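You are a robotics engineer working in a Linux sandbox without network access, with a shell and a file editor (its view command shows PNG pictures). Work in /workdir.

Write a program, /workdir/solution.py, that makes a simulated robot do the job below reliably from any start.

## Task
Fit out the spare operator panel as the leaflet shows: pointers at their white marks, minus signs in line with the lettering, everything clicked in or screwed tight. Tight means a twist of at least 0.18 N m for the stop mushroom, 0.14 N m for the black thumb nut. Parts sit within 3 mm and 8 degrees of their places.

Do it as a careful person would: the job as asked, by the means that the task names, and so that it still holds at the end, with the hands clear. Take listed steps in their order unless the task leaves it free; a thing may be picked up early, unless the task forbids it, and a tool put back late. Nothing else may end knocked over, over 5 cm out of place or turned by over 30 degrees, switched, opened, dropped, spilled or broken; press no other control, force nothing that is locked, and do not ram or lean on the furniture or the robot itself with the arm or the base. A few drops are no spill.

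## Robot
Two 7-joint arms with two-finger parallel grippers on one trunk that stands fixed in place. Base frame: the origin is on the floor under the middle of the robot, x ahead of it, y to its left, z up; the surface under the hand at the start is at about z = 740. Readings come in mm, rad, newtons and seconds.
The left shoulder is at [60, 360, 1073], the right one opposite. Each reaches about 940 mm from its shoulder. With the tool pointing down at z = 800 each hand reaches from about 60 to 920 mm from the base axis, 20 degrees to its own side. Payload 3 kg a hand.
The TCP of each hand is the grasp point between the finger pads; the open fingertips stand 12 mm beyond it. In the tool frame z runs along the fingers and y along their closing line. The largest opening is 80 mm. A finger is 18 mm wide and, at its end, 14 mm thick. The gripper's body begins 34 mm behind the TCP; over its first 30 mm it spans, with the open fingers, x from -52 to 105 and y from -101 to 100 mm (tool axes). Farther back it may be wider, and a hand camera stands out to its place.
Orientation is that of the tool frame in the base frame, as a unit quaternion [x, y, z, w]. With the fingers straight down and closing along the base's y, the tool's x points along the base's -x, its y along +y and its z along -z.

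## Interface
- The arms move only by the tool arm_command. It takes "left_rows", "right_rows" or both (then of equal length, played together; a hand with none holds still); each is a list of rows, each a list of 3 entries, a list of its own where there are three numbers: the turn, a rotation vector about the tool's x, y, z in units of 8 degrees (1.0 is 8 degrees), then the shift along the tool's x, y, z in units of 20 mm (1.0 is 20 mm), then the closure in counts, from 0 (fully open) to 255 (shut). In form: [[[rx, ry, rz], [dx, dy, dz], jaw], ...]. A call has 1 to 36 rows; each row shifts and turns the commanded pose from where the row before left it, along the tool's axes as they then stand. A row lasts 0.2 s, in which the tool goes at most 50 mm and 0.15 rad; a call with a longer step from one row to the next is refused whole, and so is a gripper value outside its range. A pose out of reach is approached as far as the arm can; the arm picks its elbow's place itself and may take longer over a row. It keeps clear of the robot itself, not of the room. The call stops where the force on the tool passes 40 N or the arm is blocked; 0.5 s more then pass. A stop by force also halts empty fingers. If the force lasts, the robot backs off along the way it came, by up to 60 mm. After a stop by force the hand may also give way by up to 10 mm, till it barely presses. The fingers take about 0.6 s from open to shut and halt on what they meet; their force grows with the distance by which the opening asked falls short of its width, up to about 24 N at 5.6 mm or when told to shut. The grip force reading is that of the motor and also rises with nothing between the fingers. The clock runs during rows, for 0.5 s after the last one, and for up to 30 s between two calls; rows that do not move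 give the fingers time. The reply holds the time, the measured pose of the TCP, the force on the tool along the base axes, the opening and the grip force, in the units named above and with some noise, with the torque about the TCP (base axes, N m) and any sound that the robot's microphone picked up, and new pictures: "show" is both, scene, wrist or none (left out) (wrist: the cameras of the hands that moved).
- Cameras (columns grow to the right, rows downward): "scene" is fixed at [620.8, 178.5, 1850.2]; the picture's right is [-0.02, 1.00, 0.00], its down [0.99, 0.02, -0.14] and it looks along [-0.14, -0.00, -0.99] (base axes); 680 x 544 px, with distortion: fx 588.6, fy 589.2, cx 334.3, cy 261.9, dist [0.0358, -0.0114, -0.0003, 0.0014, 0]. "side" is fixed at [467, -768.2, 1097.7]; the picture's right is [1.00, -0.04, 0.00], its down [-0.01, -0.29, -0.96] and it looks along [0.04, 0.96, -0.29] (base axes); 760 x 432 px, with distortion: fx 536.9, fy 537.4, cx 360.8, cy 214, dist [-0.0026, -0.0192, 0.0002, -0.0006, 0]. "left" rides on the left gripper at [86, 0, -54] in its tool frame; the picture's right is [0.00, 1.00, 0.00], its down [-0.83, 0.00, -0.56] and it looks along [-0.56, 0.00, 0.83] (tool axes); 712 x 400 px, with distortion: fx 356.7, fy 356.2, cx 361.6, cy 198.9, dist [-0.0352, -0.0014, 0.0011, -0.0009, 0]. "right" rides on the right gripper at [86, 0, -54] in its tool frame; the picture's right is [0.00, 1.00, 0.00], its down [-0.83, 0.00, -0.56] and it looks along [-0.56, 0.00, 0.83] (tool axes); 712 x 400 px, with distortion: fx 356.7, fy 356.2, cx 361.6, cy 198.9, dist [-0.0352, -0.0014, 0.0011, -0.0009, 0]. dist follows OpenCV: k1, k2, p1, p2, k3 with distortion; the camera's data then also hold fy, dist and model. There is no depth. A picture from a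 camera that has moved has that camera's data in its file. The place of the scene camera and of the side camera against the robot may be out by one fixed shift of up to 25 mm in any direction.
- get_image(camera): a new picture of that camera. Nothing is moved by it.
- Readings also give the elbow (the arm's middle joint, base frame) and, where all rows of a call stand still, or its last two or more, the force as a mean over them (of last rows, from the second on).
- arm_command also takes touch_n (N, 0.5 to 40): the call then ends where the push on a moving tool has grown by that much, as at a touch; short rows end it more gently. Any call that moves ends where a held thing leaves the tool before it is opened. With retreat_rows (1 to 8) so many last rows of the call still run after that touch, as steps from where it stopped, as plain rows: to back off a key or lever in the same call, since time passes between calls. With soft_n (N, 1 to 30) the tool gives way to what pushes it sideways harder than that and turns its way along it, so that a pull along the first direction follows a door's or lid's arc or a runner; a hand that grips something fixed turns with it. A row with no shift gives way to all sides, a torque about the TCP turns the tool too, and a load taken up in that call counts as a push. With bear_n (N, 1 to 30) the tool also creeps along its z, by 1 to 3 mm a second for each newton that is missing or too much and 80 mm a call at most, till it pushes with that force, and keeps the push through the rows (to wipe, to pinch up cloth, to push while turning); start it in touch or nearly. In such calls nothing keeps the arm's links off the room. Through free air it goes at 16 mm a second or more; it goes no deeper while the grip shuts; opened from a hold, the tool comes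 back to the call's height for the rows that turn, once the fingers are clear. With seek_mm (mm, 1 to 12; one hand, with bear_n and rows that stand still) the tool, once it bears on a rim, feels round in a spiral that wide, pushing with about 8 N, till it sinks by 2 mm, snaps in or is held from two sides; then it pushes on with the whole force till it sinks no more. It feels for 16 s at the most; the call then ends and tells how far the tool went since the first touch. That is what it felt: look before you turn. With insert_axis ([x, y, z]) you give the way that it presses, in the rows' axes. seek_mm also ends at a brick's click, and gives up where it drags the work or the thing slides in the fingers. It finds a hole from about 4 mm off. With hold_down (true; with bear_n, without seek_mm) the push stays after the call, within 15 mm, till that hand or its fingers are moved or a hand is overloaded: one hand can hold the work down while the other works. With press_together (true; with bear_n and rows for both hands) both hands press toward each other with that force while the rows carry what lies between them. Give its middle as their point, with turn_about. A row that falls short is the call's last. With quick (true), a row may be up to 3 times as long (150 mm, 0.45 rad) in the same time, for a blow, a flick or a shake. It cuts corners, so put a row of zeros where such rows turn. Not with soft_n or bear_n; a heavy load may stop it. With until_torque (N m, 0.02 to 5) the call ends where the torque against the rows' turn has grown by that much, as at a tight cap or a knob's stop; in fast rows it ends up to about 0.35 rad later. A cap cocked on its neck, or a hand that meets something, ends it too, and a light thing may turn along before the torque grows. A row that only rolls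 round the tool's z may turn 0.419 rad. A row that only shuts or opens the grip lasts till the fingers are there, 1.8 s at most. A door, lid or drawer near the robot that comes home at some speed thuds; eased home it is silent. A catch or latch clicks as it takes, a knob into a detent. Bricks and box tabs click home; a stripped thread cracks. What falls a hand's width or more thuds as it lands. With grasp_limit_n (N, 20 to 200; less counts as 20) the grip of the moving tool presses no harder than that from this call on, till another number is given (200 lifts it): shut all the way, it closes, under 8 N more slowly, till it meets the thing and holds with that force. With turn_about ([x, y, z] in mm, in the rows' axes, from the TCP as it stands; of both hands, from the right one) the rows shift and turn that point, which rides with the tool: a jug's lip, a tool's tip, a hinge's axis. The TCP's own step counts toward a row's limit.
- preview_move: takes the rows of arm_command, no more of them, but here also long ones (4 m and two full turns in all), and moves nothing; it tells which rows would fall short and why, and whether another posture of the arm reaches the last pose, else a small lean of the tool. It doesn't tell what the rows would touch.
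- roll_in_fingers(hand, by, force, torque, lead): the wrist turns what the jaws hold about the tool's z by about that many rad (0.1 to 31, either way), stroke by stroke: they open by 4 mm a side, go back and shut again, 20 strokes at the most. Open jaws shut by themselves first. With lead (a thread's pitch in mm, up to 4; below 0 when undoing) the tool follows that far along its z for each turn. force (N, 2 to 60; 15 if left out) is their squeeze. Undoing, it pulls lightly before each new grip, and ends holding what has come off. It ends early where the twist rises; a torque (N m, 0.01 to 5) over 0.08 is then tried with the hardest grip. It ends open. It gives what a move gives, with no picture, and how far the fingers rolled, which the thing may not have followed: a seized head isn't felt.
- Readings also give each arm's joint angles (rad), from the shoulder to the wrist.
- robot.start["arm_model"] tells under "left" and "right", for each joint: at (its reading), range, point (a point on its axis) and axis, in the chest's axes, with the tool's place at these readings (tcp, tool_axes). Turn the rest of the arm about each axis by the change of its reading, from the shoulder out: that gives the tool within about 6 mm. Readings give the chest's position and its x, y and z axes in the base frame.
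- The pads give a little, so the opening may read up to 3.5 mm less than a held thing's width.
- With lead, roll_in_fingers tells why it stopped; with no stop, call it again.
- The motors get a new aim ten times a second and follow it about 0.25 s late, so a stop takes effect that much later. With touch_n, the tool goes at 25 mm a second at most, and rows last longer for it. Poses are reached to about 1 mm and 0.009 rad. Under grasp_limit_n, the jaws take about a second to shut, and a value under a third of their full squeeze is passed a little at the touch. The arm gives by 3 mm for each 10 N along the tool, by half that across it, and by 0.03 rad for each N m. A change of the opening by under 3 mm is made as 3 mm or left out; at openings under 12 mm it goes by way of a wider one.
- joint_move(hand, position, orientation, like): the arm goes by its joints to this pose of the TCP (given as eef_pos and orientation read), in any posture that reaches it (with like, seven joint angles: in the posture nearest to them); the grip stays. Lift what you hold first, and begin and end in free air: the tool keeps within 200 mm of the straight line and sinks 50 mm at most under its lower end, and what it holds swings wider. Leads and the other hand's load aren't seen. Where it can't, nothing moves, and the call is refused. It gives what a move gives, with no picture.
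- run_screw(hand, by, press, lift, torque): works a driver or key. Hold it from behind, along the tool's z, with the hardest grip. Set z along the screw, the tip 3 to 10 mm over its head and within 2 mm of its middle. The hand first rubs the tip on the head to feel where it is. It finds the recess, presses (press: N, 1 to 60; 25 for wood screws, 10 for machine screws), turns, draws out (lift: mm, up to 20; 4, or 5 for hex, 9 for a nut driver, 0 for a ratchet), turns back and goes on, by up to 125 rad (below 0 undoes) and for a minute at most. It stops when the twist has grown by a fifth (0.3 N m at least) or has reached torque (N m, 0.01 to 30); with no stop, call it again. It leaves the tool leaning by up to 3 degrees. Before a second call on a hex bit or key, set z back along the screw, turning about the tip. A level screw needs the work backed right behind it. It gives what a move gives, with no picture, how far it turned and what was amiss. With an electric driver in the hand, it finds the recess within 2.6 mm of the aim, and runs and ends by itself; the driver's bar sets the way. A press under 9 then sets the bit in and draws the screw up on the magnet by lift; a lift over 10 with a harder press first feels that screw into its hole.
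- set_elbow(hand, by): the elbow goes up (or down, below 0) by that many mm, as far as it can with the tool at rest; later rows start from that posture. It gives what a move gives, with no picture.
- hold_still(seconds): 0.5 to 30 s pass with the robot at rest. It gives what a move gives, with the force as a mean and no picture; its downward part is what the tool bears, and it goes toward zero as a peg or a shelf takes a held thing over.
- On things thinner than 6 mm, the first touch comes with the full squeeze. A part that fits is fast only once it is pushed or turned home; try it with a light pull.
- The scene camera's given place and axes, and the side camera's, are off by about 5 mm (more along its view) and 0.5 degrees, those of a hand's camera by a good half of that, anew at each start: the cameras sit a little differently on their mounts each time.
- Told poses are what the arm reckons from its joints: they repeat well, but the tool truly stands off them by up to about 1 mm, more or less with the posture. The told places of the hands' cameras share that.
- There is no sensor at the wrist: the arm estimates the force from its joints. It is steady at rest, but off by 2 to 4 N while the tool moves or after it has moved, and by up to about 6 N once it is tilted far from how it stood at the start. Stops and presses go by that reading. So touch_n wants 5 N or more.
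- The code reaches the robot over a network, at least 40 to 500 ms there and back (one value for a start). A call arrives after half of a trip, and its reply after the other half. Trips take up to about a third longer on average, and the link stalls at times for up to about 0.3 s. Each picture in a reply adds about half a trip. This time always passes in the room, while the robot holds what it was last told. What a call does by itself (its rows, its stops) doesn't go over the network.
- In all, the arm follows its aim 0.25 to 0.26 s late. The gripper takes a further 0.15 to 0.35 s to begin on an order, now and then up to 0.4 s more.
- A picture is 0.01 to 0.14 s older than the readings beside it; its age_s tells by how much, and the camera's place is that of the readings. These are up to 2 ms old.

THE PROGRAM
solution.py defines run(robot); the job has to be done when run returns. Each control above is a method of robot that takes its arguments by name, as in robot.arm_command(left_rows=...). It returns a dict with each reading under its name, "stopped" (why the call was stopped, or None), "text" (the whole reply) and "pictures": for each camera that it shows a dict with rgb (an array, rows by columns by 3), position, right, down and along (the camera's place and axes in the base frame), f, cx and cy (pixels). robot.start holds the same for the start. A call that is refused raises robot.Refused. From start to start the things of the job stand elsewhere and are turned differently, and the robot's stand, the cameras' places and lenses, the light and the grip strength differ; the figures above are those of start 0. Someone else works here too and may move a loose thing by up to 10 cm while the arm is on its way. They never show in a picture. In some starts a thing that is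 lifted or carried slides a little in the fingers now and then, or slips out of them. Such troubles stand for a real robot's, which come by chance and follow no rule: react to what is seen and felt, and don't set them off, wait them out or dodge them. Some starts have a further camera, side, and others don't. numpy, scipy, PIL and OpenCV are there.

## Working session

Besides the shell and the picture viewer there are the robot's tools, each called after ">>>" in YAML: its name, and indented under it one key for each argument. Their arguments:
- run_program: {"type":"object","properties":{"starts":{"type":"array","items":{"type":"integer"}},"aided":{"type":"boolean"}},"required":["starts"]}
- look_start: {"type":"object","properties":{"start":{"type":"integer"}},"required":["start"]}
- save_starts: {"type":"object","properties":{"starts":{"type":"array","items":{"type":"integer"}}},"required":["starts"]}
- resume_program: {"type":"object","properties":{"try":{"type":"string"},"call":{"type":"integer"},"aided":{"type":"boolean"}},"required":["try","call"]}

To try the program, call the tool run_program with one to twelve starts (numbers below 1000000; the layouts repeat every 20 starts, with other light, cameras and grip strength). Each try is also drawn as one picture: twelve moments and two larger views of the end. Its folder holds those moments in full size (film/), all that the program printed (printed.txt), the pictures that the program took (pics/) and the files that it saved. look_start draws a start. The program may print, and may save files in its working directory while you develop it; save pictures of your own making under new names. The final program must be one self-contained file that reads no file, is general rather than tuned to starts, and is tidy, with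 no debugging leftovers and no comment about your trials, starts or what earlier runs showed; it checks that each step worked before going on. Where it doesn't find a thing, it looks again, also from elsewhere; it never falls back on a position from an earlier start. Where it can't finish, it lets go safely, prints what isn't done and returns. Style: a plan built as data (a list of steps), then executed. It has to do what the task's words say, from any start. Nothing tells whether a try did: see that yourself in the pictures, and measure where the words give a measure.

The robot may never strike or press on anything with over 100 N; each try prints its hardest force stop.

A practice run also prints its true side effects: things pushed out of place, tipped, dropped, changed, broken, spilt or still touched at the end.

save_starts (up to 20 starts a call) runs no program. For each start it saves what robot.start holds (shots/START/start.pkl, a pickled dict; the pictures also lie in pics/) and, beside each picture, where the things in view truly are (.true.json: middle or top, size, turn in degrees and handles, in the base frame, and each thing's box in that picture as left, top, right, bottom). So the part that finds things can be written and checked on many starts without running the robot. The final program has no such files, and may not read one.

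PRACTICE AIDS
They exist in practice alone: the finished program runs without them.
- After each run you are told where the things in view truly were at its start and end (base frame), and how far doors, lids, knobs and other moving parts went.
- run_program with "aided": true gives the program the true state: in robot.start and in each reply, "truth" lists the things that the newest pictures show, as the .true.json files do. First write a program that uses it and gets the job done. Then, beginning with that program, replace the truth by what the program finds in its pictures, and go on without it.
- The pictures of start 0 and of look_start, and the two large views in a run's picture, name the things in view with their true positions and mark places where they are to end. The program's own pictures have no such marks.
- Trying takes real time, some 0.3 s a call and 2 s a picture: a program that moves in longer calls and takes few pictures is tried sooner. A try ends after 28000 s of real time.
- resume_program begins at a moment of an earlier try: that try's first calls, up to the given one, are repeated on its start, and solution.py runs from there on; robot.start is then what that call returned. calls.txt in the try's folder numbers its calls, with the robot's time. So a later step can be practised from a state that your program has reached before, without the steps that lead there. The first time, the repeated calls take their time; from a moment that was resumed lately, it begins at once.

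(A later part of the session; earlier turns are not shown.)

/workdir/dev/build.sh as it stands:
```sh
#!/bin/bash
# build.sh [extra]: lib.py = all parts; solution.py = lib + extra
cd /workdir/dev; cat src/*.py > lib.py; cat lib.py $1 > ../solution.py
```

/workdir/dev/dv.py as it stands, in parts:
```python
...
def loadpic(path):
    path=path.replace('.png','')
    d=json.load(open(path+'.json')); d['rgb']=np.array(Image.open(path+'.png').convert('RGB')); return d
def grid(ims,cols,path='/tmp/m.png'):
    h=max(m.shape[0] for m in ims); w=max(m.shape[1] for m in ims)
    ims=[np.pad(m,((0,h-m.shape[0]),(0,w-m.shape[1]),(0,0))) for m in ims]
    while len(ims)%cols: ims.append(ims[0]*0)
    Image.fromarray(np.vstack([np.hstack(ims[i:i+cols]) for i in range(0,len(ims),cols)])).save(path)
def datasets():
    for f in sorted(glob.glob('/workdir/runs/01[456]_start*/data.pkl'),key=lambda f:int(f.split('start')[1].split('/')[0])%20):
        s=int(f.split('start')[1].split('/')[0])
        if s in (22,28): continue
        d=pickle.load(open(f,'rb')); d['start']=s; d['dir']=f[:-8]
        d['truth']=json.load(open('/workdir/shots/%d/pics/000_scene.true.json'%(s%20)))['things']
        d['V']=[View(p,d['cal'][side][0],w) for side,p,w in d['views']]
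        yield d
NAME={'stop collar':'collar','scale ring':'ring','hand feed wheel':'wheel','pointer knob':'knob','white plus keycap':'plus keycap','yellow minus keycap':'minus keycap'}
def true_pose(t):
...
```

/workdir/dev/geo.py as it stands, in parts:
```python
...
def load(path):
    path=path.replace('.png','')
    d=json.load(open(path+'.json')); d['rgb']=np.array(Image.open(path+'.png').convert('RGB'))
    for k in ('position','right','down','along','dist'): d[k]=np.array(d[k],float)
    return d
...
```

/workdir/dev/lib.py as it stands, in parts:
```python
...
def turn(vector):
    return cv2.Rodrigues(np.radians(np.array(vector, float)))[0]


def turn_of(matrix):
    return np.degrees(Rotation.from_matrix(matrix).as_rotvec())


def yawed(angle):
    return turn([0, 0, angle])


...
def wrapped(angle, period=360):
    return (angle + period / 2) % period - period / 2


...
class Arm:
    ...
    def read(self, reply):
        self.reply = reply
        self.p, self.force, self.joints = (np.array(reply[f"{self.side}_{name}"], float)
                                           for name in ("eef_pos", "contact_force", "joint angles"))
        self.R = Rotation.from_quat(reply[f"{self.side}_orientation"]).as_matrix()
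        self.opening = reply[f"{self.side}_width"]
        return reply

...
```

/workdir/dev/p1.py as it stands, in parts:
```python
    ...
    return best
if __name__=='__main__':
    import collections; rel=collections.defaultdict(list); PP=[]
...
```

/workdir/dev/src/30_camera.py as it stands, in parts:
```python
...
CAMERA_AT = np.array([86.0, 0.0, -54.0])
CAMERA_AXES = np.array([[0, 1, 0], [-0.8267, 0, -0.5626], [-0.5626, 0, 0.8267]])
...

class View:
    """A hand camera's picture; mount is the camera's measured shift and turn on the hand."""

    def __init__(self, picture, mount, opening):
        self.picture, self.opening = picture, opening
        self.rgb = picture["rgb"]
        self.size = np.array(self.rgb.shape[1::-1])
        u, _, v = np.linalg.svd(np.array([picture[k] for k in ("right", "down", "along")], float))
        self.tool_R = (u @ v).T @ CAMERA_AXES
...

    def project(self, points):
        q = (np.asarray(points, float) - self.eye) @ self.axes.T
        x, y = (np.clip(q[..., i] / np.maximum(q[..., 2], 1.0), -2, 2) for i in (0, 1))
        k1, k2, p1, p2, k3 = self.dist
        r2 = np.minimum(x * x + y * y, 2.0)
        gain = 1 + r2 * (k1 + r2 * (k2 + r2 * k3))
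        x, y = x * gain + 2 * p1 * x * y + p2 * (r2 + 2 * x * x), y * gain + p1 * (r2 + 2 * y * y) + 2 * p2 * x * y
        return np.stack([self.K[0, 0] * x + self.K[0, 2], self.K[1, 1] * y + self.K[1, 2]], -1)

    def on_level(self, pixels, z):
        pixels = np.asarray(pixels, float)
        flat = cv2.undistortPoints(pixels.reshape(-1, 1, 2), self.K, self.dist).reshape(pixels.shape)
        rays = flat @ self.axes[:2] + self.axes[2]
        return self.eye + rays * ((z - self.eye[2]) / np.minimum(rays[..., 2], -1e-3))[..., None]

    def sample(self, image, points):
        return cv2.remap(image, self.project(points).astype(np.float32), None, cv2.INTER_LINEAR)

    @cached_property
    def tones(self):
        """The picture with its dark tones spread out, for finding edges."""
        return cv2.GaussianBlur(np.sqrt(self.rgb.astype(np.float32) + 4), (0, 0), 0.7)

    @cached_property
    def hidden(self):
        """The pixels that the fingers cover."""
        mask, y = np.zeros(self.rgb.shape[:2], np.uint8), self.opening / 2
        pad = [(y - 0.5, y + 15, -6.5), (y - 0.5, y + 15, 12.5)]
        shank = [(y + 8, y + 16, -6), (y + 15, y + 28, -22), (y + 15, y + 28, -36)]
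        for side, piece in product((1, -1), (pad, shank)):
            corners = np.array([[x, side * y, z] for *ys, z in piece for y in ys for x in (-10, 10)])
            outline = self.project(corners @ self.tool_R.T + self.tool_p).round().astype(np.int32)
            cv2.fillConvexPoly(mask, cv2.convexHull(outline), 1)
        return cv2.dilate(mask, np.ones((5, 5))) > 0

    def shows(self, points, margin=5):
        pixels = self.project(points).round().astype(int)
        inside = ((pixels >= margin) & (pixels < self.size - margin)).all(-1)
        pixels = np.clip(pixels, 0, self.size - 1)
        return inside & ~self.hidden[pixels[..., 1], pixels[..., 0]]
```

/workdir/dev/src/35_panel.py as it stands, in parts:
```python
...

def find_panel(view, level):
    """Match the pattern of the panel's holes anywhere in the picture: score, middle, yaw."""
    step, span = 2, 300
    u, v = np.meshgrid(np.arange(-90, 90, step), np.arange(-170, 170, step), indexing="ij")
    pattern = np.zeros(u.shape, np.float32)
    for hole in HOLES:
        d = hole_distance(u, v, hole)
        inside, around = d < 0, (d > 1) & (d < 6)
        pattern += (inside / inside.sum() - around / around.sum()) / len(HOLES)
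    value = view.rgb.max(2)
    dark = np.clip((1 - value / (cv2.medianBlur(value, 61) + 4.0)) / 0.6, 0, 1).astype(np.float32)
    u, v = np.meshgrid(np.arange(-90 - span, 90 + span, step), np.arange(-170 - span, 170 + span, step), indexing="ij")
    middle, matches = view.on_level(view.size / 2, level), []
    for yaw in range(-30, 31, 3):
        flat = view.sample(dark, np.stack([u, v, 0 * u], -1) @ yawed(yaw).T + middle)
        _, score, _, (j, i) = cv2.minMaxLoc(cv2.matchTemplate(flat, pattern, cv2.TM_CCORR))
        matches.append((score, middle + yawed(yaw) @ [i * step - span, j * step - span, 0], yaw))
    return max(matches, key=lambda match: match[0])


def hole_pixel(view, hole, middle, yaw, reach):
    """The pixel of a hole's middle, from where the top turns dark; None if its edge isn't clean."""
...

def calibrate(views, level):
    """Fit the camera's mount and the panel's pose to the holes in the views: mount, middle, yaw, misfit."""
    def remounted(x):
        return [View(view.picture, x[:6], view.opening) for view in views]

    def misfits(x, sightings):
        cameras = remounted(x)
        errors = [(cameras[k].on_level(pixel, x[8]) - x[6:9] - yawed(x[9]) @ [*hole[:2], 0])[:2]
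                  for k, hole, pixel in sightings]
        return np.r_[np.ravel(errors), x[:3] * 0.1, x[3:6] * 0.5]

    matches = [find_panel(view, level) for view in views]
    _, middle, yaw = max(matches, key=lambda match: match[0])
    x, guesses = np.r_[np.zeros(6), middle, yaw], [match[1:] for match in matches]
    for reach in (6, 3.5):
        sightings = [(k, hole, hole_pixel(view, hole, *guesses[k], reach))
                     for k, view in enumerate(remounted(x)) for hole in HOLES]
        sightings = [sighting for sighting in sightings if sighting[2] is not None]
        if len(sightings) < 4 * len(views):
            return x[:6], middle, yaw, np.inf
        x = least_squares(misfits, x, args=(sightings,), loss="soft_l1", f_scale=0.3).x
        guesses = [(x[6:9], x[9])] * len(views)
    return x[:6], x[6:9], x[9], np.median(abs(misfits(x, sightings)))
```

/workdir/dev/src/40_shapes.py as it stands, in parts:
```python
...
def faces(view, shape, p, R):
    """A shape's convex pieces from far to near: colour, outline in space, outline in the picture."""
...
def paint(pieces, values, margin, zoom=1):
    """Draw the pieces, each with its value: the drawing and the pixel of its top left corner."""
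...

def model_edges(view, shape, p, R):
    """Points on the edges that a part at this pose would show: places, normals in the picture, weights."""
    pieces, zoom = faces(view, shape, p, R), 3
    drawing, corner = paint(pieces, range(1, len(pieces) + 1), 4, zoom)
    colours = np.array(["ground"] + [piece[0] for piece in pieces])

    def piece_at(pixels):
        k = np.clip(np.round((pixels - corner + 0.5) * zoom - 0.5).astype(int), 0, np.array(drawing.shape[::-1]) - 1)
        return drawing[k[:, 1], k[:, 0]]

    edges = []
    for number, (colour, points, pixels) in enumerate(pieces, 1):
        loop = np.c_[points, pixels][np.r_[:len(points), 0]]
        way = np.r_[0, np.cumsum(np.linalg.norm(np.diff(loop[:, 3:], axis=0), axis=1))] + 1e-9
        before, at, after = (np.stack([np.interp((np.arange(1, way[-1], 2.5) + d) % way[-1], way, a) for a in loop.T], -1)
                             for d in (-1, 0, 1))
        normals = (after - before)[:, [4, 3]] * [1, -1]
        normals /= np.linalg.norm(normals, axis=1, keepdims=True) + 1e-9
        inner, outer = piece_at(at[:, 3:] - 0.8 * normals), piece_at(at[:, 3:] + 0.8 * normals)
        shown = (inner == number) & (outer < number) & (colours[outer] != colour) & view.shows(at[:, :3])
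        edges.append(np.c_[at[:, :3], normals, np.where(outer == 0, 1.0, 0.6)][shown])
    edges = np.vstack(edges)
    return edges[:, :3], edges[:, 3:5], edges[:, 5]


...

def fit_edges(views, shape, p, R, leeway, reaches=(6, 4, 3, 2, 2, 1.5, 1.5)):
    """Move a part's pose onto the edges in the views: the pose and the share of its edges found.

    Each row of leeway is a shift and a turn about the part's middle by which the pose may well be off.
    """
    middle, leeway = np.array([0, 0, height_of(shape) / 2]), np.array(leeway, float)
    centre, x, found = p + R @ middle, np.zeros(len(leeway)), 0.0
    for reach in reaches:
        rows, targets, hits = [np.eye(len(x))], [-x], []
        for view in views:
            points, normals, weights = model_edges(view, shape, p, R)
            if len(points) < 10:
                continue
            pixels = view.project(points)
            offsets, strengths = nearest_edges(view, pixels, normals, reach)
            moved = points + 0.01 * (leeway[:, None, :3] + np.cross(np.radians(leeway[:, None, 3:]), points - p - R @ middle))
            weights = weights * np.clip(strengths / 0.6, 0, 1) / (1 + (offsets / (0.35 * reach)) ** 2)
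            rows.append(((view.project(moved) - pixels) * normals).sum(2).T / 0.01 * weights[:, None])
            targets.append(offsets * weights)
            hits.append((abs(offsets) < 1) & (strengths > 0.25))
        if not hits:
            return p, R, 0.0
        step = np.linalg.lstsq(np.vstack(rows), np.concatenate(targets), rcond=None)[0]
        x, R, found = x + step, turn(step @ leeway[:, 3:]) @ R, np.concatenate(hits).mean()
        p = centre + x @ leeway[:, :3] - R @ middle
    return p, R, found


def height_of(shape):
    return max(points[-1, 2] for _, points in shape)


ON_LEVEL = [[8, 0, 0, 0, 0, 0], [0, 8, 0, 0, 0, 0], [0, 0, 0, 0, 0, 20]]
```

View /tmp/m.png

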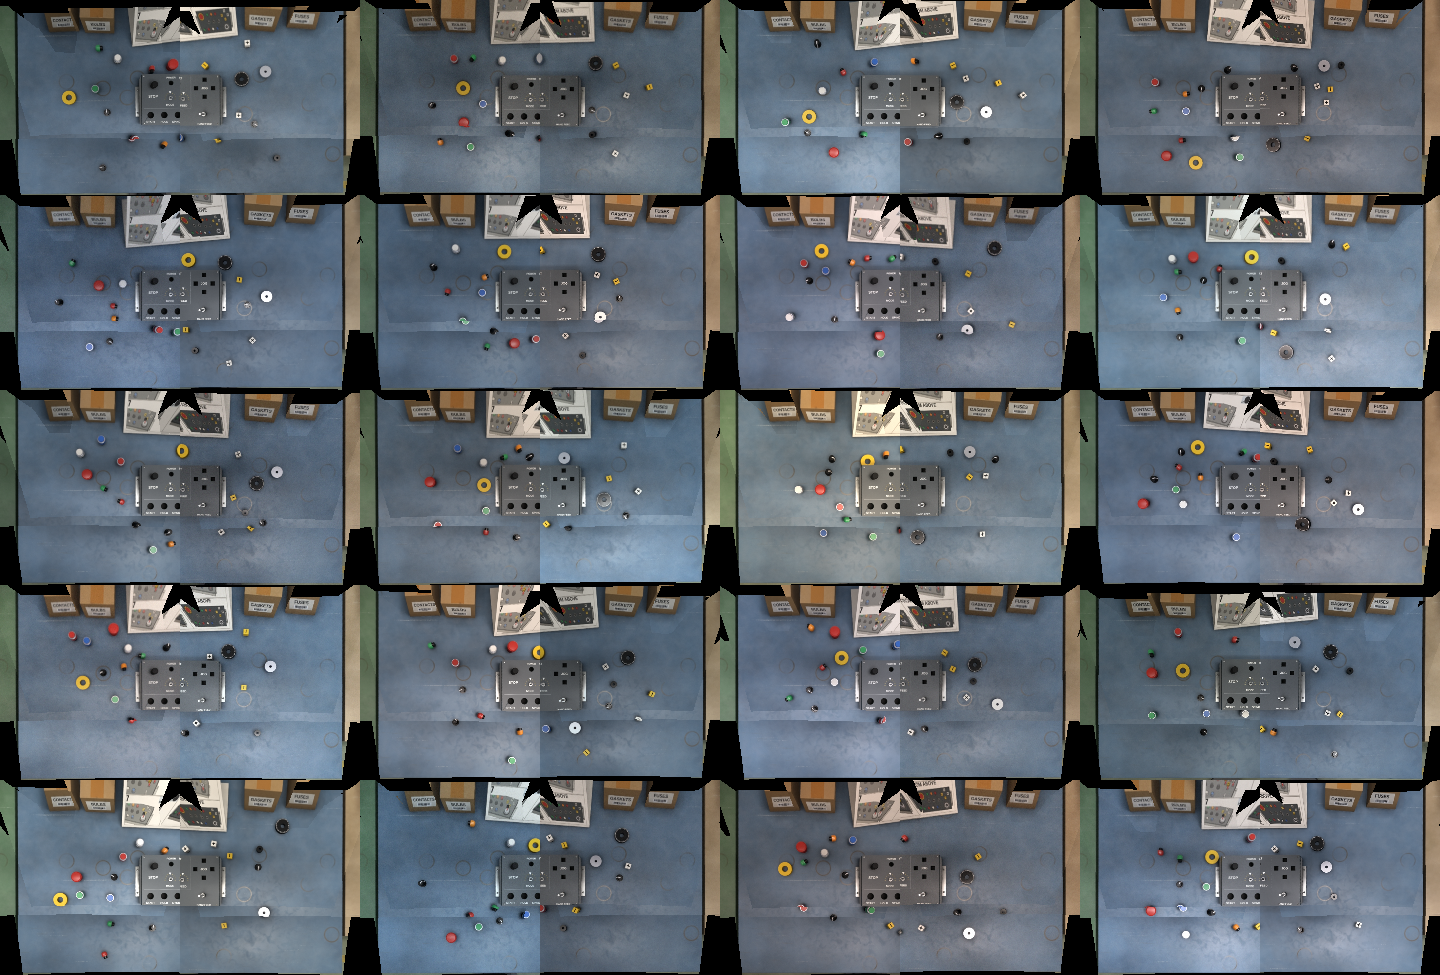

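```bash
cd /workdir/dev; cat > src/15_data.py <<'EOF'
# ---------------------------------------------------------------- the panel and its parts

ROUGH_PANEL = np.array([630.0, 0.0, 786.0])  # where to look first, in the base frame
TABLE = -46.0
PANEL_HALF = np.array([85.0, 165.0])
FEET_HALF = np.array([62.0, 183.0])
# Holes in the panel's top: x, y, radius or half side, square.
HOLES = ([(-60, y, 11.75, False) for y in (135, 87, 39, -9)] + [(53, y, 8.7, False) for y in (62, 22, -18)]
         + [(x, y, 7.8, True) for x, y in ((67, -112), (37, -142), (37, -82), (7, -112))])
# What stands on it: x, y, radius, height.
POSTS = [(43, 126, 11.5, 20), (-55, -112, 8, 10), (-55, -112, 4, 37)] + [(-1, y, 7, 14) for y in (66, 14, -38)]


def ring(r, z, corner=None, n=32):
    a = (np.arange(n) + 0.5) * 2 * np.pi / n
    c = np.c_[np.cos(a), np.sin(a)]
    xy = c * r if corner is None else np.sign(c) * (r - corner) + c * corner
    return np.c_[xy, np.full(n, z)]


def layer(colour, *profile, corner=None):
    """A convex slice of a part from (radius, height) pairs; with a corner radius it is square."""
    return colour, np.vstack([ring(r, z, corner) for r, z in profile])


def bar(colour, xs, ys, z):
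    return colour, np.array([[x, y, z] for x in xs for y in ys], float)


@dataclass(eq=False)
class Kind:
    """A kind of part, in its own frame: z up from its underside as it is fitted, x along its pointer or dash."""
    colour: str         # the colour that most of it shows
    shape: list         # convex pieces, from the bottom up
    width: float        # across the place where it is gripped
    grip: float         # the TCP's height on it when it is gripped upright
    period: int = 0     # it looks the same every so many degrees; 0 if it is round
    square: bool = False
    side: float = 90    # the tilt at which it lies on its side
    lying: bool = False  # that is how it usually lies

    @cached_property
    def points(self):
        return np.vstack([points for _, points in self.shape])

    @cached_property
    def height(self):
        return self.points[:, 2].max()

    @cached_property
    def radius(self):
        return np.hypot(*self.points[:, :2].T).max()


def button(colour):
    return Kind(colour, [layer("black", (9.3, 0), (10.5, 1.2), (10.5, 12)), layer("steel", (15, 12), (15, 13.5)),
                         layer(colour, (15, 13.5), (15, 21)), layer("steel", (15, 21), (15, 24)),
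                         layer(colour, (11.4, 24), (11.4, 27))], 30, 26)


def lens(colour):
    return Kind(colour, [layer("black", (6.4, 0), (7.4, 1), (7.4, 11)),
                         layer(colour, (11, 11), (10.6, 23), (7.5, 26.3), (3, 28))], 22, 25, side=94, lying=True)


def keycap(colour, plus):
    long, thin = (-6.7, 6.7), (-1.55, 1.55)
    signs = [bar("black", long, thin, 20.1)] + [bar("black", thin, long, 20.1)] * plus
    return Kind(colour, [layer("black", (6.8, 0), (6.8, 8.5), corner=0.8), layer(colour, (10, 8.5), (10, 20), corner=1.2),
                         *signs], 20, 22, period=90 if plus else 180, square=True)


def disc(colour, radius, height, bore, grip):
    return Kind(colour, [layer(colour, (radius, 0), (radius, height)), layer("hole", (bore, height + 0.1))], 2 * radius, grip)


KINDS = {
    **{f"{colour} button": button(colour) for colour in ("green", "red", "white", "blue")},
    **{f"{colour} lens": lens(colour) for colour in ("green", "orange", "red")},
    "knob": Kind("black", [layer("black", (14, 0), (14, 2.5)), layer("black", (10, 2.5), (10, 19)),
                           bar("white", (0, 9.6), (-1, 1), 19.1)], 20, 17, period=360, side=103.6),
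    "plus keycap": keycap("white", True),
    "minus keycap": keycap("yellow", False),
    "stop collar": disc("yellow", 27, 10, 12.4, 13.3),
    "scale ring": disc("black", 29, 9, 8.3, 13.3),
    "hand wheel": disc("steel", 23, 16, 4.7, 15),
    "stop mushroom": Kind("red", [layer("red", (15.4, 0), (15.4, 15.5)),
                                  layer("red", (19.8, 15.5), (19.8, 23.6), (16, 27.2), (6.8, 29))], 39.6, 27, side=74),
    "thumb nut": Kind("black", [layer("black", (8.5, 0), (8.5, 3)), layer("black", (13, 3), (13, 15)),
                                layer("hole", (4.2, 15.1))], 26, 13.3),
}

# How each colour looks once the panel's grey is taken for white balance: the middle and the spread of
# its brightness against the ground (log), its red less green and its blue less green.
COLOURS = {
    "black": ((-1.0, 0.0, 0.01), (0.6, 0.05, 0.045)),
    "white": ((0.6, 0.04, -0.04), (0.25, 0.04, 0.04)),
    "steel": ((0.35, 0.02, 0.0), (0.35, 0.045, 0.04)),
    "red": ((-0.1, 0.5, -0.03), (0.35, 0.13, 0.05)),
    "orange": ((0.1, 0.35, -0.28), (0.3, 0.06, 0.07)),
    "yellow": ((0.25, 0.18, -0.47), (0.3, 0.05, 0.09)),
    "green": ((-0.05, -0.36, -0.27), (0.3, 0.13, 0.09)),
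    "blue": ((0.05, -0.15, 0.29), (0.25, 0.07, 0.07)),
}
GROUND_SPREAD = (0.13, 0.03, 0.025)
EOF
python - <<'EOF'
s=open('src/30_camera.py').read()
a=s.index('class View:'); b=s.index('    def project(')
s=s[:a]+'''@dataclass
class Calibration:
    mount: np.ndarray  # the camera's shift and turn against its told place on the hand
    origin: np.ndarray  # the panel's middle in the base frame, as this arm reckons it
    yaw: float = 0.0
    grey: np.ndarray = None  # the panel's colour to this camera

    def local(self, p, R):
        return (p - self.origin) @ yawed(self.yaw), yawed(-self.yaw) @ R


class View:
    """A hand camera's picture, placed in the panel's frame."""

    def __init__(self, picture, opening, calibration):
        self.picture, self.opening, self.grey = picture, opening, calibration.grey
        self.rgb = picture["rgb"]
        self.size = np.array(self.rgb.shape[1::-1])
        u, _, v = np.linalg.svd(np.array([picture[k] for k in ("right", "down", "along")], float))
        eye, axes = calibration.local(np.array(picture["position"], float), (u @ v).T)
        self.tool_R = axes @ CAMERA_AXES
        self.tool_p = eye - self.tool_R @ CAMERA_AT
        self.eye = eye + self.tool_R @ calibration.mount[:3]
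        self.axes = turn(calibration.mount[3:]) @ axes.T
        self.K = np.array([[picture["f"], 0, picture["cx"]], [0, picture["fy"], picture["cy"]], [0, 0, 1]])
        self.dist = np.array(picture["dist"], float)

    def scale(self, p):
        """Pixels to the mm at a point."""
        return self.K[0, 0] / max((p - self.eye) @ self.axes[2], 50)

'''+s[b:]
s=s.replace('''    @cached_property
    def hidden(self):
        """The pixels that the fingers cover."""
        mask, y = np.zeros(self.rgb.shape[:2], np.uint8), self.opening / 2
''','''    def cover(self, solids, margin=0):
        """The pixels that these convex solids, each given by its corners, cover."""
        mask = np.zeros(self.rgb.shape[:2], np.uint8)
        for corners in solids:
            ahead = (corners - self.eye) @ self.axes[2] > 20
            if ahead.sum() > 2:
                cv2.fillConvexPoly(mask, cv2.convexHull(self.project(corners[ahead]).round().astype(np.int32)), 1)
        return cv2.dilate(mask, np.ones((2 * margin + 1,) * 2)) > 0

    @cached_property
    def hidden(self):
        """The pixels that the fingers cover."""
        y = self.opening / 2
''')
a=s.index('        for side, piece in product'); b=s.index('    def shows(')
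s=s[:a]+'''        return self.cover([np.array([[x, side * y, z] for *ys, z in piece for y in ys for x in (-10, 10)])
                           @ self.tool_R.T + self.tool_p for side in (1, -1) for piece in (pad, shank)], 2)

'''+s[b:]
s=s.replace("np.clip(q[..., i] / np.maximum(q[..., 2], 1.0), -2, 2)","np.clip(q[..., i] / np.maximum(q[..., 2], 1.0), -20, 20)")
s=s.replace('''        x, y = x * gain + 2 * p1 * x * y + p2 * (r2 + 2 * x * x), y * gain + p1 * (r2 + 2 * y * y) + 2 * p2 * x * y
''','''        x, y = x * gain + 2 * p1 * x * y + p2 * (r2 + 2 * x * x), y * gain + p1 * (r2 + 2 * y * y) + 2 * p2 * x * y
''')
open('src/30_camera.py','w').write(s)

s=open('src/35_panel.py').read()
s=s.replace('def find_panel(view, level):','def find_panel(view):').replace('view.on_level(view.size / 2, level), []','view.on_level(view.size / 2, 0), []')
a=s.index('def calibrate(')
s=s[:a]+'''def calibrate(views, rough):
    """Fit the camera's mount and the panel's pose to the holes in the views: calibration and misfit."""
    def calibration(x):
        return Calibration(x[:6], rough.origin + yawed(rough.yaw) @ x[6:9], rough.yaw + x[9])

    def placed(x):
        return [View(view.picture, view.opening, calibration(x)) for view in views]

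    def misfits(x, sightings):
        cameras = placed(x)
        errors = [cameras[k].on_level(pixel, 0)[:2] - hole[:2] for k, hole, pixel in sightings]
        return np.r_[np.ravel(errors), x[:3] * 0.1, x[3:6] * 0.5]

    x, guesses = np.zeros(10), [find_panel(view)[1:] for view in placed(np.zeros(10))]
    for reach in (6, 3.5):
        sightings = [(k, hole, hole_pixel(view, hole, *guesses[k], reach))
                     for k, view in enumerate(placed(x)) for hole in HOLES]
        sightings = [sighting for sighting in sightings if sighting[2] is not None]
        if len(sightings) < 4 * len(views):
            return rough, np.inf
        x = least_squares(misfits, x, args=(sightings,), loss="soft_l1", f_scale=0.3).x
        guesses = [(np.zeros(3), 0)] * len(views)
    top, result = np.mgrid[-80:81:4, -160:161:4, 0:1][..., 0].T, calibration(x)
    result.grey = np.median(np.vstack([view.sample(view.rgb, top)[view.shows(top)] for view in placed(x)]), 0)
    return result, np.median(abs(misfits(x, sightings)))

'''
open('src/35_panel.py','w').write(s)

s=open('src/40_shapes.py').read()
s=s.replace('def fit_edges(views, shape, p, R, leeway,','def fit_edges(views, kind, p, R, leeway,').replace('height_of(shape) / 2','kind.height / 2').replace('model_edges(view, shape, p, R)\n            if','model_edges(view, kind.shape, p, R)\n            if')
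a=s.index('def height_of'); b=s.index('ON_LEVEL')
s=s[:a]+s[b:]
open('src/40_shapes.py','w').write(s)
EOF
cat > src/45_find.py <<'EOF'

# ---------------------------------------------------------------- finding parts

@dataclass(eq=False)
class Part:
    name: str
    p: np.ndarray
    R: np.ndarray
    score: float = 0.0  # how much of a picture it explains, in mm2
    match: float = 0.0  # how well its colours agree with the picture, up to 1

    @property
    def kind(self):
        return KINDS[self.name]

    @property
    def middle(self):
        return self.p + self.R[:, 2] * self.kind.height / 2

    @property
    def points(self):
        return self.kind.points @ self.R.T + self.p

    @property
    def tilt(self):
        return np.degrees(np.arccos(np.clip(self.R[2, 2], -1, 1)))


def box(half, low, high):
    return np.array(list(product((-half[0], half[0]), (-half[1], half[1]), (low, high))), float)


def over_panel(p, margin=0):
    return (abs(p[..., :2]) < PANEL_HALF + margin).all(-1)


def resting(name, xy, R, level):
    """The part in this attitude with its middle over xy, set down on the level."""
    kind = KINDS[name]
    return Part(name, np.r_[xy - R[:2, 2] * kind.height / 2, level - (kind.points @ R[2]).min()], R)


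def attitudes(kind, unusual, step=15):
    """The ways in which a part may lie, each with how readily it is believed."""
    def turned(tilt, period):
        return [yawed(yaw) @ turn([0, tilt, 0]) for yaw in range(0, period or 1, step)]

    upright = [(R, 0.9 if kind.lying else 1) for R in turned(0, kind.period)]
    lying = [(R, 1 if kind.lying else 0.9) for R in turned(kind.side, 360)]
    over = [(R, 0.9) for R in turned(180, 90 * kind.square)]
    if not unusual:
        return lying + upright if kind.lying else upright
    return upright if kind.width > 50 else upright + lying + over


def colour_features(rgb, ground):
    brightest = rgb.max(-1) + 0.25
    return np.stack([np.log((rgb.mean(-1) + 0.1) / (ground.mean(-1) + 0.1)),
                     (rgb[..., 0] - rgb[..., 1]) / brightest, (rgb[..., 2] - rgb[..., 1]) / brightest], -1)


def likeness(features, middle, spread):
    return -3.5 * np.log1p((((features - middle) / spread) ** 2).sum(-1) / 4) - np.log(spread).sum()


def table_coloured(rgb):
    red, green, blue = (rgb[..., i] + 0.01 for i in range(3))
    return (blue > 1.08 * red) & (blue < 1.6 * red) & (blue > 1.03 * green) & (green > 0.55) & (green < 2.6)


class Scene:
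    """A view read as colours: for each pixel, how much likelier each part colour is than the bare ground."""

    def __init__(self, view, fitted=()):
        self.view = view
        rgb = cv2.GaussianBlur(view.rgb.astype(np.float32), (0, 0), 0.6) / view.grey.astype(np.float32)
        self.scale = view.scale(view.on_level(view.size / 2, TABLE))
        self.top = view.cover([box(PANEL_HALF - 3, 0, 0)])
        panel = view.cover([box(PANEL_HALF + 1, TABLE, 0), box(FEET_HALF, TABLE, TABLE + 4)], 1)
        known = ([np.vstack([ring(r + 1, 0), ring(r + 1, z)]) + [x, y, 0] for x, y, r, z in POSTS]
                 + [ring(r + 1, 0, 1 if square else None) + [x, y, 0] for x, y, r, square in HOLES])
        self.ignored = view.hidden | (panel & ~self.top) | view.cover(known + [part.points for part in fitted], 1)
        ground = np.where(self.top[..., None], self.usual(rgb, self.top), self.usual(rgb, ~panel))
        self.foreign = ~self.ignored & ~self.top & ~table_coloured(ground)
        features = colour_features(rgb, ground)
        bare = likeness(features, colour_features(ground, ground), GROUND_SPREAD)
        heeded = ~self.ignored & ~self.foreign
        self.evidence = {colour: (np.clip((likeness(features, *model) - bare) / 3, -1, 1) * heeded).astype(np.float32)
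                         for colour, model in COLOURS.items()}
        self.bare = self.ignored | (heeded & (np.max(list(self.evidence.values()), 0) < 0.3))

    def usual(self, rgb, where):
        """The ground's colour about each pixel, judged from the given pixels."""
        where = where & ~self.ignored
        if where.sum() < 500:
            return np.ones_like(rgb)
        filled = np.where(where[..., None], rgb, np.median(rgb[where][::7], 0))
        small = np.clip(filled[2::4, 2::4] * 60, 0, 255).astype(np.uint8)
        smooth = cv2.medianBlur(small, int(self.scale * 15) * 2 + 1).astype(np.float32) / 60
        return cv2.resize(cv2.GaussianBlur(smooth, (0, 0), 2), rgb.shape[1::-1])

    def placed(self, part, reach):
        """The part shifted on its level by up to reach to where it explains most, with its score."""
        view, scale = self.view, self.view.scale(part.middle)
        pieces, names = faces(view, part.kind.shape, part.p, part.R), [None, *COLOURS, "hole"]
        drawing, corner = paint(pieces, [names.index(piece[0]) for piece in pieces], int(5 * scale) + 1)
        slack = int(reach * scale)
        size = np.array(drawing.shape[::-1]) + 2 * slack

        def window(image):
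            return cv2.warpAffine(image, np.c_[np.eye(2), slack - corner], size.tolist(), flags=cv2.INTER_NEAREST)

        total = sum(cv2.matchTemplate(window(self.evidence[colour]), np.float32(drawing == names.index(colour)), cv2.TM_CCORR)
                    for colour in {piece[0] for piece in pieces} - {"hole"})
        _, best, _, (j, i) = cv2.minMaxLoc(total)
        under = np.s_[i:i + drawing.shape[0], j:j + drawing.shape[1]]
        body = (drawing > 0) & (drawing != names.index("hole"))
        heeded = (body & (window(np.uint8(~self.ignored))[under] > 0)).sum()
        near, far = (cv2.dilate(np.uint8(drawing > 0), np.ones((int(d * scale) * 2 + 1,) * 2)) > 0 for d in (2, 5))
        apart = window(np.uint8(self.bare))[under][far & ~near].mean() > 0.5
        shift = view.on_level(view.project(part.middle) + [j - slack, i - slack], part.middle[2]) - part.middle
        match = best / heeded if apart and heeded > 0.6 * body.sum() else 0.0
        return Part(part.name, part.p + shift, part.R, best / scale ** 2, match)

    def spots(self, kind):
        """Pixels about which enough of the kind's colour shows."""
        size = int(kind.width * self.scale) | 1
        share = cv2.GaussianBlur(cv2.blur(np.maximum(self.evidence[kind.colour], 0), (size, size)), (0, 0), size / 8)
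        peaks = np.argwhere((share > 0.13) & (share == cv2.dilate(share, np.ones((size, size)))))
        return peaks[np.argsort(-share[tuple(peaks.T)])][:12, ::-1]

    def find(self, names, unusual=(), near=None, within=np.inf):
        """The parts of these names that the view shows; those named in unusual may lie any way up."""
        found = []
        for name in names:
            kind = KINDS[name]
            for pixel in self.spots(kind):
                for level in (TABLE, 0):
                    xy = self.view.on_level(pixel, level + min(kind.height, kind.width) * 0.6)[:2]
                    if over_panel(xy) != (level == 0) or (near is not None and np.hypot(*(xy - near[:2])) > within):
                        continue
                    tries = [(self.placed(resting(name, xy, R, level), 10), belief)
                             for R, belief in attitudes(kind, name in unusual)]
                    part, belief = max(tries, key=lambda t: t[0].score * t[1])
                    if part.R[2, 2] < 0.9 or kind.period:
                        part = max((self.placed(resting(name, part.middle[:2], yawed(yaw) @ part.R, level), 2)
                                    for yaw in range(-9, 10, 3)), key=lambda part: part.score)
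                    part.score *= belief
                    if part.match > 0.35:
                        found.append(part)
        return distinct(sorted(found, key=lambda part: -part.score))


def overlap(a, b):
    return np.hypot(*(a.middle - b.middle)[:2]) < 0.4 * (a.kind.width + b.kind.width)


def distinct(parts):
    kept = []
    for part in parts:
        if not any(overlap(part, other) for other in kept):
            kept.append(part)
    return kept

EOF
./build.sh
python - <<'EOF'
s=open('dv.py').read()
s=s[:s.index('def datasets')]+'''NAME={'hand feed wheel':'hand wheel','pointer knob':'knob','white plus keycap':'plus keycap','yellow minus keycap':'minus keycap'}
def true_part(t,cal):
    n=NAME.get(t['name'],t['name'].replace('lamp ','').replace('push ',''))
    R=yawed(t['yaw']+(90 if n=='knob' else 0))
    if 'lens' in n: R=yawed(t['yaw']+90)@turn([0,94,0])
    p=np.array(t['centre'])-R[:,2]*t['size'][2]/2-cal.origin.round(-1)*[1,1,0]-[0,0,786]
    return Part(n,p,R)
def datasets(only=None):
    for f in sorted(glob.glob('/workdir/runs/01[456]_start*/data.pkl'),key=lambda f:int(f.split('start')[1].split('/')[0])%20):
        s=int(f.split('start')[1].split('/')[0])
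        if s in (22,28) or (only and s%20 not in only): continue
        d=pickle.load(open(f,'rb')); d['start']=s; d['dir']=f[:-8]; d['C']={}
        for side in ('left','right'):
            c=Calibration(*d['cal'][side]); top=np.mgrid[-80:81:4,-160:161:4,0:1][...,0].T
            V=[View(loadpic(f),80,c) for f in sorted(glob.glob(d['dir']+'pics/*%s.png'%side))[2:6]]
            c.grey=np.median(np.vstack([v.sample(v.rgb,top)[v.shows(top)] for v in V]),0); d['C'][side]=c
        d['truth']=[true_part(t,c) for t in json.load(open('/workdir/shots/%d/pics/000_scene.true.json'%(s%20)))['things']]
        d['V']=[View(p,w,d['C'][side]) for side,p,w in d['views']]
        yield d
def crop(v,part,size=100,outline=True,text=''):
    c=v.project(part.middle); sc=size/(70*v.scale(part.middle))
    M=np.array([[sc,0,size/2-c[0]*sc],[0,sc,size/2-c[1]*sc]]); m=cv2.warpAffine(v.rgb,M,(size,size),flags=cv2.INTER_CUBIC)
    m=(255*(m/255.)**0.75).astype(np.uint8)
    if outline:
        P,_,_=model_edges(v,part.kind.shape,part.p,part.R)
        for q in v.project(P)@M[:,:2].T+M[:,2]: cv2.circle(m,(int(q[0]*16),int(q[1]*16)),6,(0,255,0),-1,cv2.LINE_AA,4)
    for i,t in enumerate(text.split('\\n')): cv2.putText(m,t,(1,9+10*i),0,0.33,(255,255,0),1)
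    return m
'''
open('dv.py','w').write(s)
EOF
cat > t_find.py <<'EOF'
from dv import *
import collections
from multiprocessing import Pool
cv2.setNumThreads(1)
def one(k):
    d=next(datasets([k])); bad=[]; ok=[]; allf=[]; t0=time.time()
    for v in d['V']:
        F=Scene(v).find(KINDS); allf.append(F)
    for v,F in zip(d['V'],allf):
        for t in d['truth']:
            m=[f for f in F if np.hypot(*(f.middle-t.middle)[:2])<8]
            if m and m[0].name==t.name:
                f=m[0]; e=turn_of(f.R@t.R.T)[2]; ok.append((t.name,f.match,np.hypot(*(f.middle-t.middle)[:2]),abs(wrapped(e,t.kind.period or 360)) if t.kind.period or t.kind.lying else 0))
            elif m: bad.append(crop(v,m[0],text='%d wrong\n%s\n%.2f'%(k,m[0].name,m[0].match)))
            elif v.shows(t.points,8).all() and not v.cover([box(PANEL_HALF,TABLE,0)])[tuple(v.project(t.middle).astype(int)[::-1])]:
                bad.append(crop(v,t,outline=False,text='%d miss\n%.2f'%(k,Scene(v).placed(t,4).match)))
        for f in F:
            if all(np.hypot(*(f.middle-t.middle)[:2])>=8 for t in d['truth']):
                n=sum(any(g.name==f.name and overlap(g,f) for g in G) for G in allf)
                if f.name not in('stop mushroom','thumb nut','plus keycap') or (n<2 and f.match<0.6): bad.append(crop(v,f,text='%d extra\n%s\n%.2f'%(k,f.name,f.match)))
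                else: ok.append((f.name,f.match,0,0))
    return bad,ok,time.time()-t0
if __name__=='__main__':
    R=Pool(2).map(one,list(map(int,sys.argv[1:])) or range(20))
    bad=sum((r[0] for r in R),[]); print(len(bad),sum(len(r[1]) for r in R),R[0][2]); grid(bad[:140],14)
    for n in KINDS:
        a=np.array([o[1:] for r in R for o in r[1] if o[0]==n]); print('%-14s'%n,len(a),np.percentile(a[:,0],[0,5,50]),np.percentile(a[:,1],[50,100]),np.percentile(a[:,2],[50,95,100]))
EOF
time python t_find.py
```

```text
446 952 14.027036905288696
green button   77 [0.6  0.64 0.73] [1.1  3.09] [0. 0. 0.]
red button     63 [0.5  0.81 0.9 ] [1.03 3.68] [0. 0. 0.]
white button   60 [0.69 0.71 0.79] [1.2  4.38] [0. 0. 0.]
blue button    65 [0.36 0.38 0.49] [0.92 4.96] [0. 0. 0.]
green lens     64 [0.77 0.85 0.9 ] [0.94 7.4 ] [ 11.    18.85 170.  ]Traceback (most recent call last):
  File "/workdir/dev/t_find.py", line 27, in <module>
    a=np.array([o[1:] for r in R for o in r[1] if o[0]==n]); print('%-14s'%n,len(a),np.percentile(a[:,0],[0,5,50]),np.percentile(a[:,1],[50,100]),np.percentile(a[:,2],[50,95,100]))
                                                                                                  ~^^^^^
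IndexError: too many indices for array: array is 1-dimensional, but 2 were indexed

real	2m41.502s
user	4m52.330s
sys	0m1.402s
```

View /tmp/m.png

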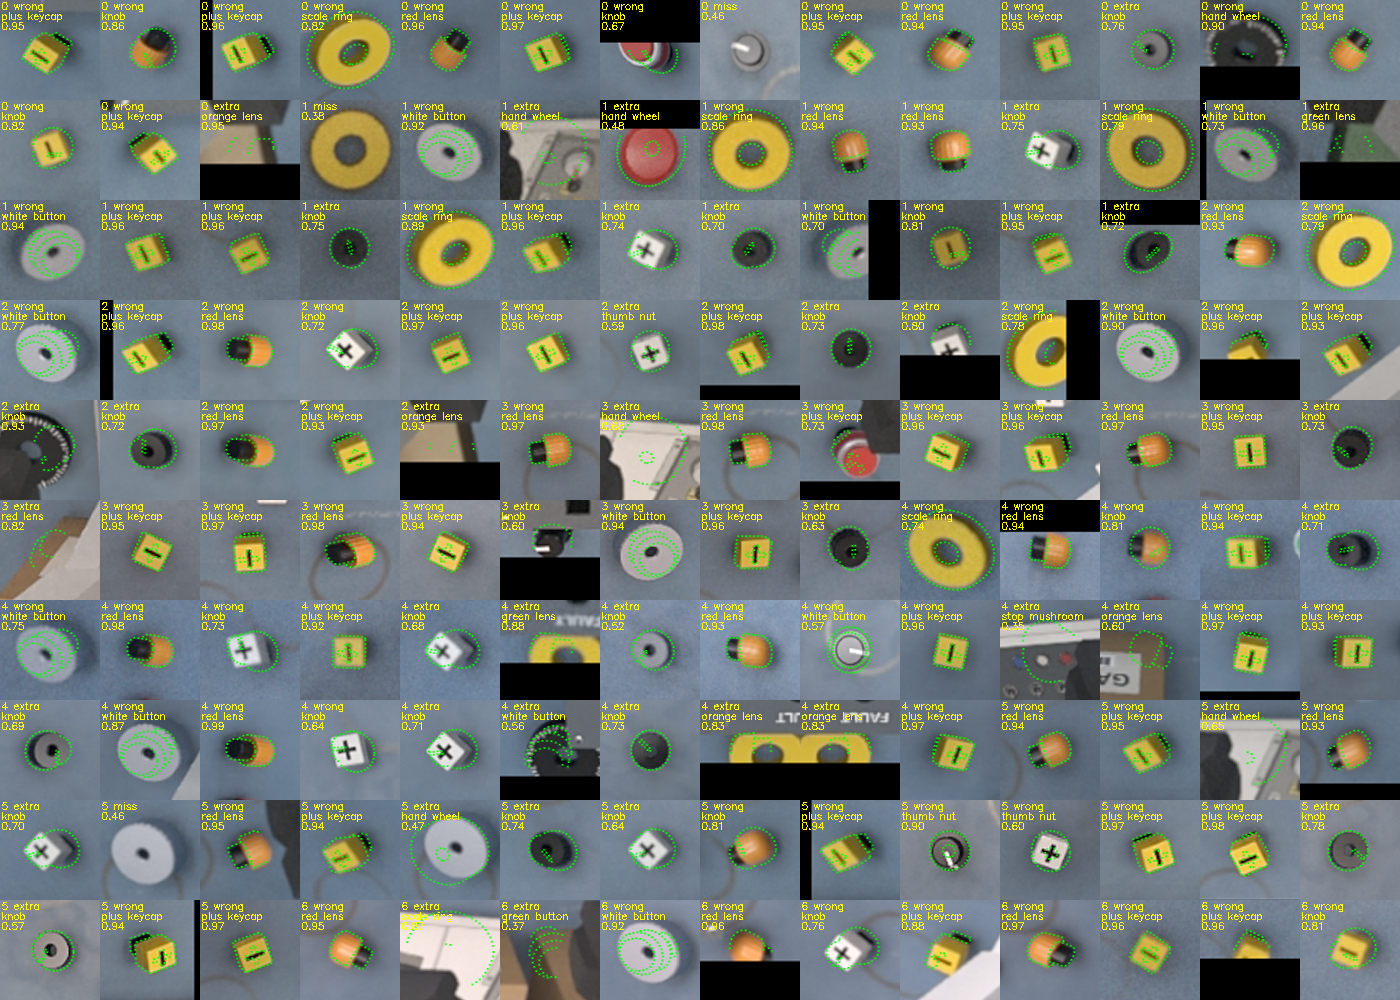

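```bash
cd /workdir/dev; python - <<'EOF'
s=open('src/45_find.py').read()
a=s.index('        bare = likeness('); b=s.index('    def usual(')
s=s[:a]+'''        off_ground = features - colour_features(ground, ground)
        off_ground[..., 0] /= np.where(off_ground[..., 0] < 0, 2, 1)  # shadows
        odds = {colour: likeness(features - middle, spread) for colour, (middle, spread) in COLOURS.items()}
        odds["ground"] = likeness(off_ground, GROUND_SPREAD)
        best = np.max(list(odds.values()), 0)
        agreement = {colour: np.exp((odds[colour] - best) / 2).astype(np.float32) for colour in odds}
        heeded = ~self.ignored & ~self.foreign
        self.evidence = {colour: (agreement[colour] - agreement["ground"]) * heeded for colour in COLOURS}
        self.bare = heeded & (agreement["ground"] > 0.5)

'''+s[b:]
s=s.replace('''def likeness(features, middle, spread):
    return -3.5 * np.log1p((((features - middle) / spread) ** 2).sum(-1) / 4) - np.log(spread).sum()''','''def likeness(differences, spread):
    return -4.5 * np.log1p(((differences / spread) ** 2).sum(-1) / 6) - np.log(spread).sum()''')
a=s.index('        heeded = (body &'); b=s.index('        return Part(part.name, part.p + shift')
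s=s[:a]+'''        heeded, bare = (window(np.uint8(mask))[under] > 0 for mask in (~self.ignored, self.bare))
        near, far = (cv2.dilate(np.uint8(drawing > 0), np.ones((int(d * scale) * 2 + 1,) * 2)) > 0 for d in (2, 5))
        around = far & ~near
        apart = bare[around].sum() > max(0.65 * heeded[around].sum(), 0.3 * around.sum())
        shift = view.on_level(view.project(part.middle) + [j - slack, i - slack], part.middle[2]) - part.middle
        match = best / heeded[body].sum() if apart and heeded[body].mean() > 0.65 else 0.0
'''+s[b:]
open('src/45_find.py','w').write(s)
s=open('src/15_data.py').read()
s=s.replace("GROUND_SPREAD = (0.13, 0.03, 0.025)","GROUND_SPREAD = (0.08, 0.03, 0.025)").replace('"steel": ((0.35, 0.02, 0.0), (0.35, 0.045, 0.04))','"steel": ((0.4, 0.01, 0.015), (0.3, 0.045, 0.045))')
open('src/15_data.py','w').write(s)
EOF
./build.sh; sed -i 's/        a=np.array(\[o\[1:\] for r in R for o in r\[1\] if o\[0\]==n\]);/        a=np.array([o[1:] for r in R for o in r[1] if o[0]==n] or [[0,0,0]]);/; s/bad\[:140\]/bad[:98]/' t_find.py; time python t_find.py 0 1 2 3 4 5 6 7
```

```text
35 485 8.75495719909668
green button   31 [0.54 0.6  0.68] [1.14 3.09] [0. 0. 0.]
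red button     27 [0.68 0.71 0.79] [0.93 4.98] [0. 0. 0.]
white button   24 [0.64 0.65 0.73] [1.28 4.01] [0. 0. 0.]
blue button    28 [0.4  0.44 0.54] [1.02 4.86] [0. 0. 0.]
green lens     23 [0.75 0.77 0.82] [0.98 6.1 ] [11. 17. 18.]
orange lens    30 [0.76 0.77 0.81] [1.29 3.97] [10. 18. 21.]
red lens       27 [0.75 0.77 0.83] [1.2  4.19] [11. 16. 32.]
knob           85 [0.55 0.61 0.71] [1.25 5.33] [  4.  15. 170.]
plus keycap    55 [0.52 0.54 0.67] [0.14 4.38] [0.  5.3 7. ]
minus keycap   53 [0.8  0.81 0.84] [1.2  4.02] [ 4. 90. 90.]
stop collar    24 [0.92 0.93 0.96] [1.61 5.  ] [0. 0. 0.]
scale ring     21 [0.36 0.46 0.73] [1.06 3.03] [0. 0. 0.]
hand wheel     23 [0.37 0.38 0.51] [0.93 3.57] [0. 0. 0.]
stop mushroom  25 [0.98 0.98 0.99] [0. 0.] [0. 0. 0.]
thumb nut      9 [0.52 0.54 0.66] [0. 0.] [0. 0. 0.]
real	0m37.606s
user	1m12.765s
sys	0m1.080s
```

View /tmp/m.png

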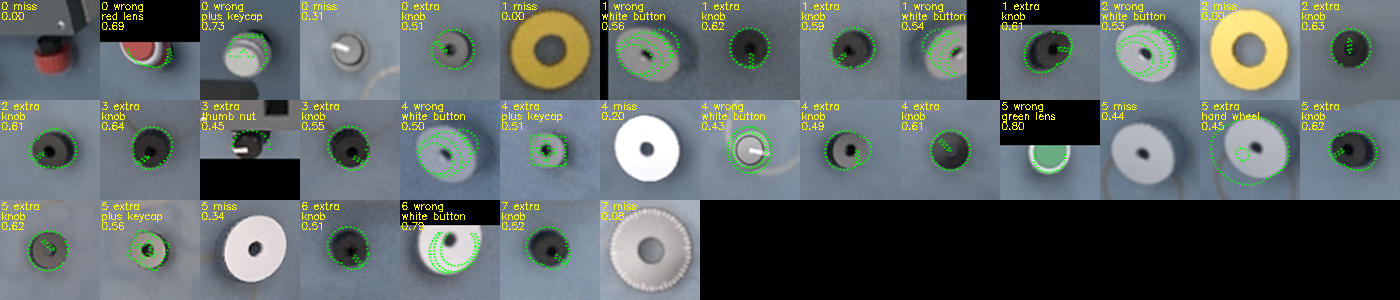

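```bash
cd /workdir/dev; python - <<'EOF'
s=open('src/15_data.py').read()
s=s.replace('''    "white": ((0.6, 0.04, -0.04), (0.25, 0.04, 0.04)),
    "steel": ((0.4, 0.01, 0.015), (0.3, 0.045, 0.045)),
''','''    "white": ((0.5, 0.025, -0.01), (0.28, 0.04, 0.05)),
''').replace('"steel"','"white"').replace('bar("black"','bar("dark mark"').replace('bar("white"','bar("light mark"')
open('src/15_data.py','w').write(s)
s=open('src/45_find.py').read()
s=s.replace('''        self.bare = heeded & (agreement["ground"] > 0.5)
''','''        self.bare = heeded & (agreement["ground"] > 0.5)
        shade = np.log(rgb.max(2) + 0.3)
        relief = (shade - cv2.GaussianBlur(shade, (0, 0), 2.5 * self.scale)) / 0.2
        for mark, sign, weight in (("light mark", 1, 12), ("dark mark", -1, 4)):  # small, but they tell much
            self.evidence[mark] = np.float32(weight * (np.clip(sign * relief, 0, 1) - 0.5) * heeded)
''')
s=s.replace('[None, *COLOURS, "hole"]','[None, *self.evidence, "hole"]')
s=s.replace('''        total = sum(cv2.matchTemplate(window(self.evidence[colour]), np.float32(drawing == names.index(colour)), cv2.TM_CCORR)
                    for colour in {piece[0] for piece in pieces} - {"hole"})
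        _, best, _, (j, i) = cv2.minMaxLoc(total)
''','''        sums = {colour: cv2.matchTemplate(window(self.evidence[colour]), np.float32(drawing == names.index(colour)), cv2.TM_CCORR)
                for colour in {piece[0] for piece in pieces} - {"hole"}}
        _, best, _, (j, i) = cv2.minMaxLoc(sum(sums.values()))
        agreeing = sum(sums[colour][i, j] for colour in sums if colour in COLOURS)
''').replace("match = best / heeded[body]","match = agreeing / heeded[body]")
s=s.replace("(blue > 1.08 * red) & (blue < 1.6 * red) & (blue > 1.03 * green)","(blue > 1.05 * red) & (blue < 1.6 * red) & (blue > 1.01 * green)")
s=s.replace("        where = where & ~self.ignored\n","        where = where & ~self.ignored & (rgb[..., 2] > 0.8 * rgb.max(2)) | where & self.wide(rgb)\n") if False else s
open('src/45_find.py','w').write(s)
EOF
./build.sh; time python t_find.py
```

```text
64 1253 10.56449007987976
green button   78 [0.5  0.6  0.65] [1.09 3.09] [0. 0. 0.]
red button     67 [0.41 0.74 0.79] [1.   4.98] [0. 0. 0.]
white button   62 [0.58 0.65 0.75] [0.98 4.01] [0. 0. 0.]
blue button    65 [0.38 0.39 0.5 ] [0.75 4.95] [0. 0. 0.]
green lens     62 [0.69 0.76 0.83] [1.06 6.38] [ 11.    17.95 170.  ]
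orange lens    68 [0.7  0.75 0.81] [1.15 7.2 ] [ 11.  18. 151.]
red lens       72 [0.75 0.79 0.84] [0.92 4.19] [11.   18.35 33.  ]
knob           219 [0.35 0.55 0.66] [1.03 4.29] [  3.  10. 170.]
plus keycap    138 [0.45 0.56 0.67] [0.   3.76] [0.   6.15 9.  ]
minus keycap   138 [0.78 0.81 0.84] [0.96 4.02] [2.   6.15 8.  ]
stop collar    61 [0.52 0.61 0.95] [1.59 7.74] [0. 0. 0.]
scale ring     57 [0.36 0.49 0.74] [0.93 6.36] [0. 0. 0.]
hand wheel     52 [0.36 0.39 0.57] [0.91 7.09] [0. 0. 0.]
stop mushroom  60 [0.52 0.98 0.99] [0. 0.] [0. 0. 0.]
thumb nut      54 [0.45 0.53 0.65] [0. 0.] [0. 0. 0.]
real	1m59.499s
user	3m32.713s
sys	0m1.964s
```

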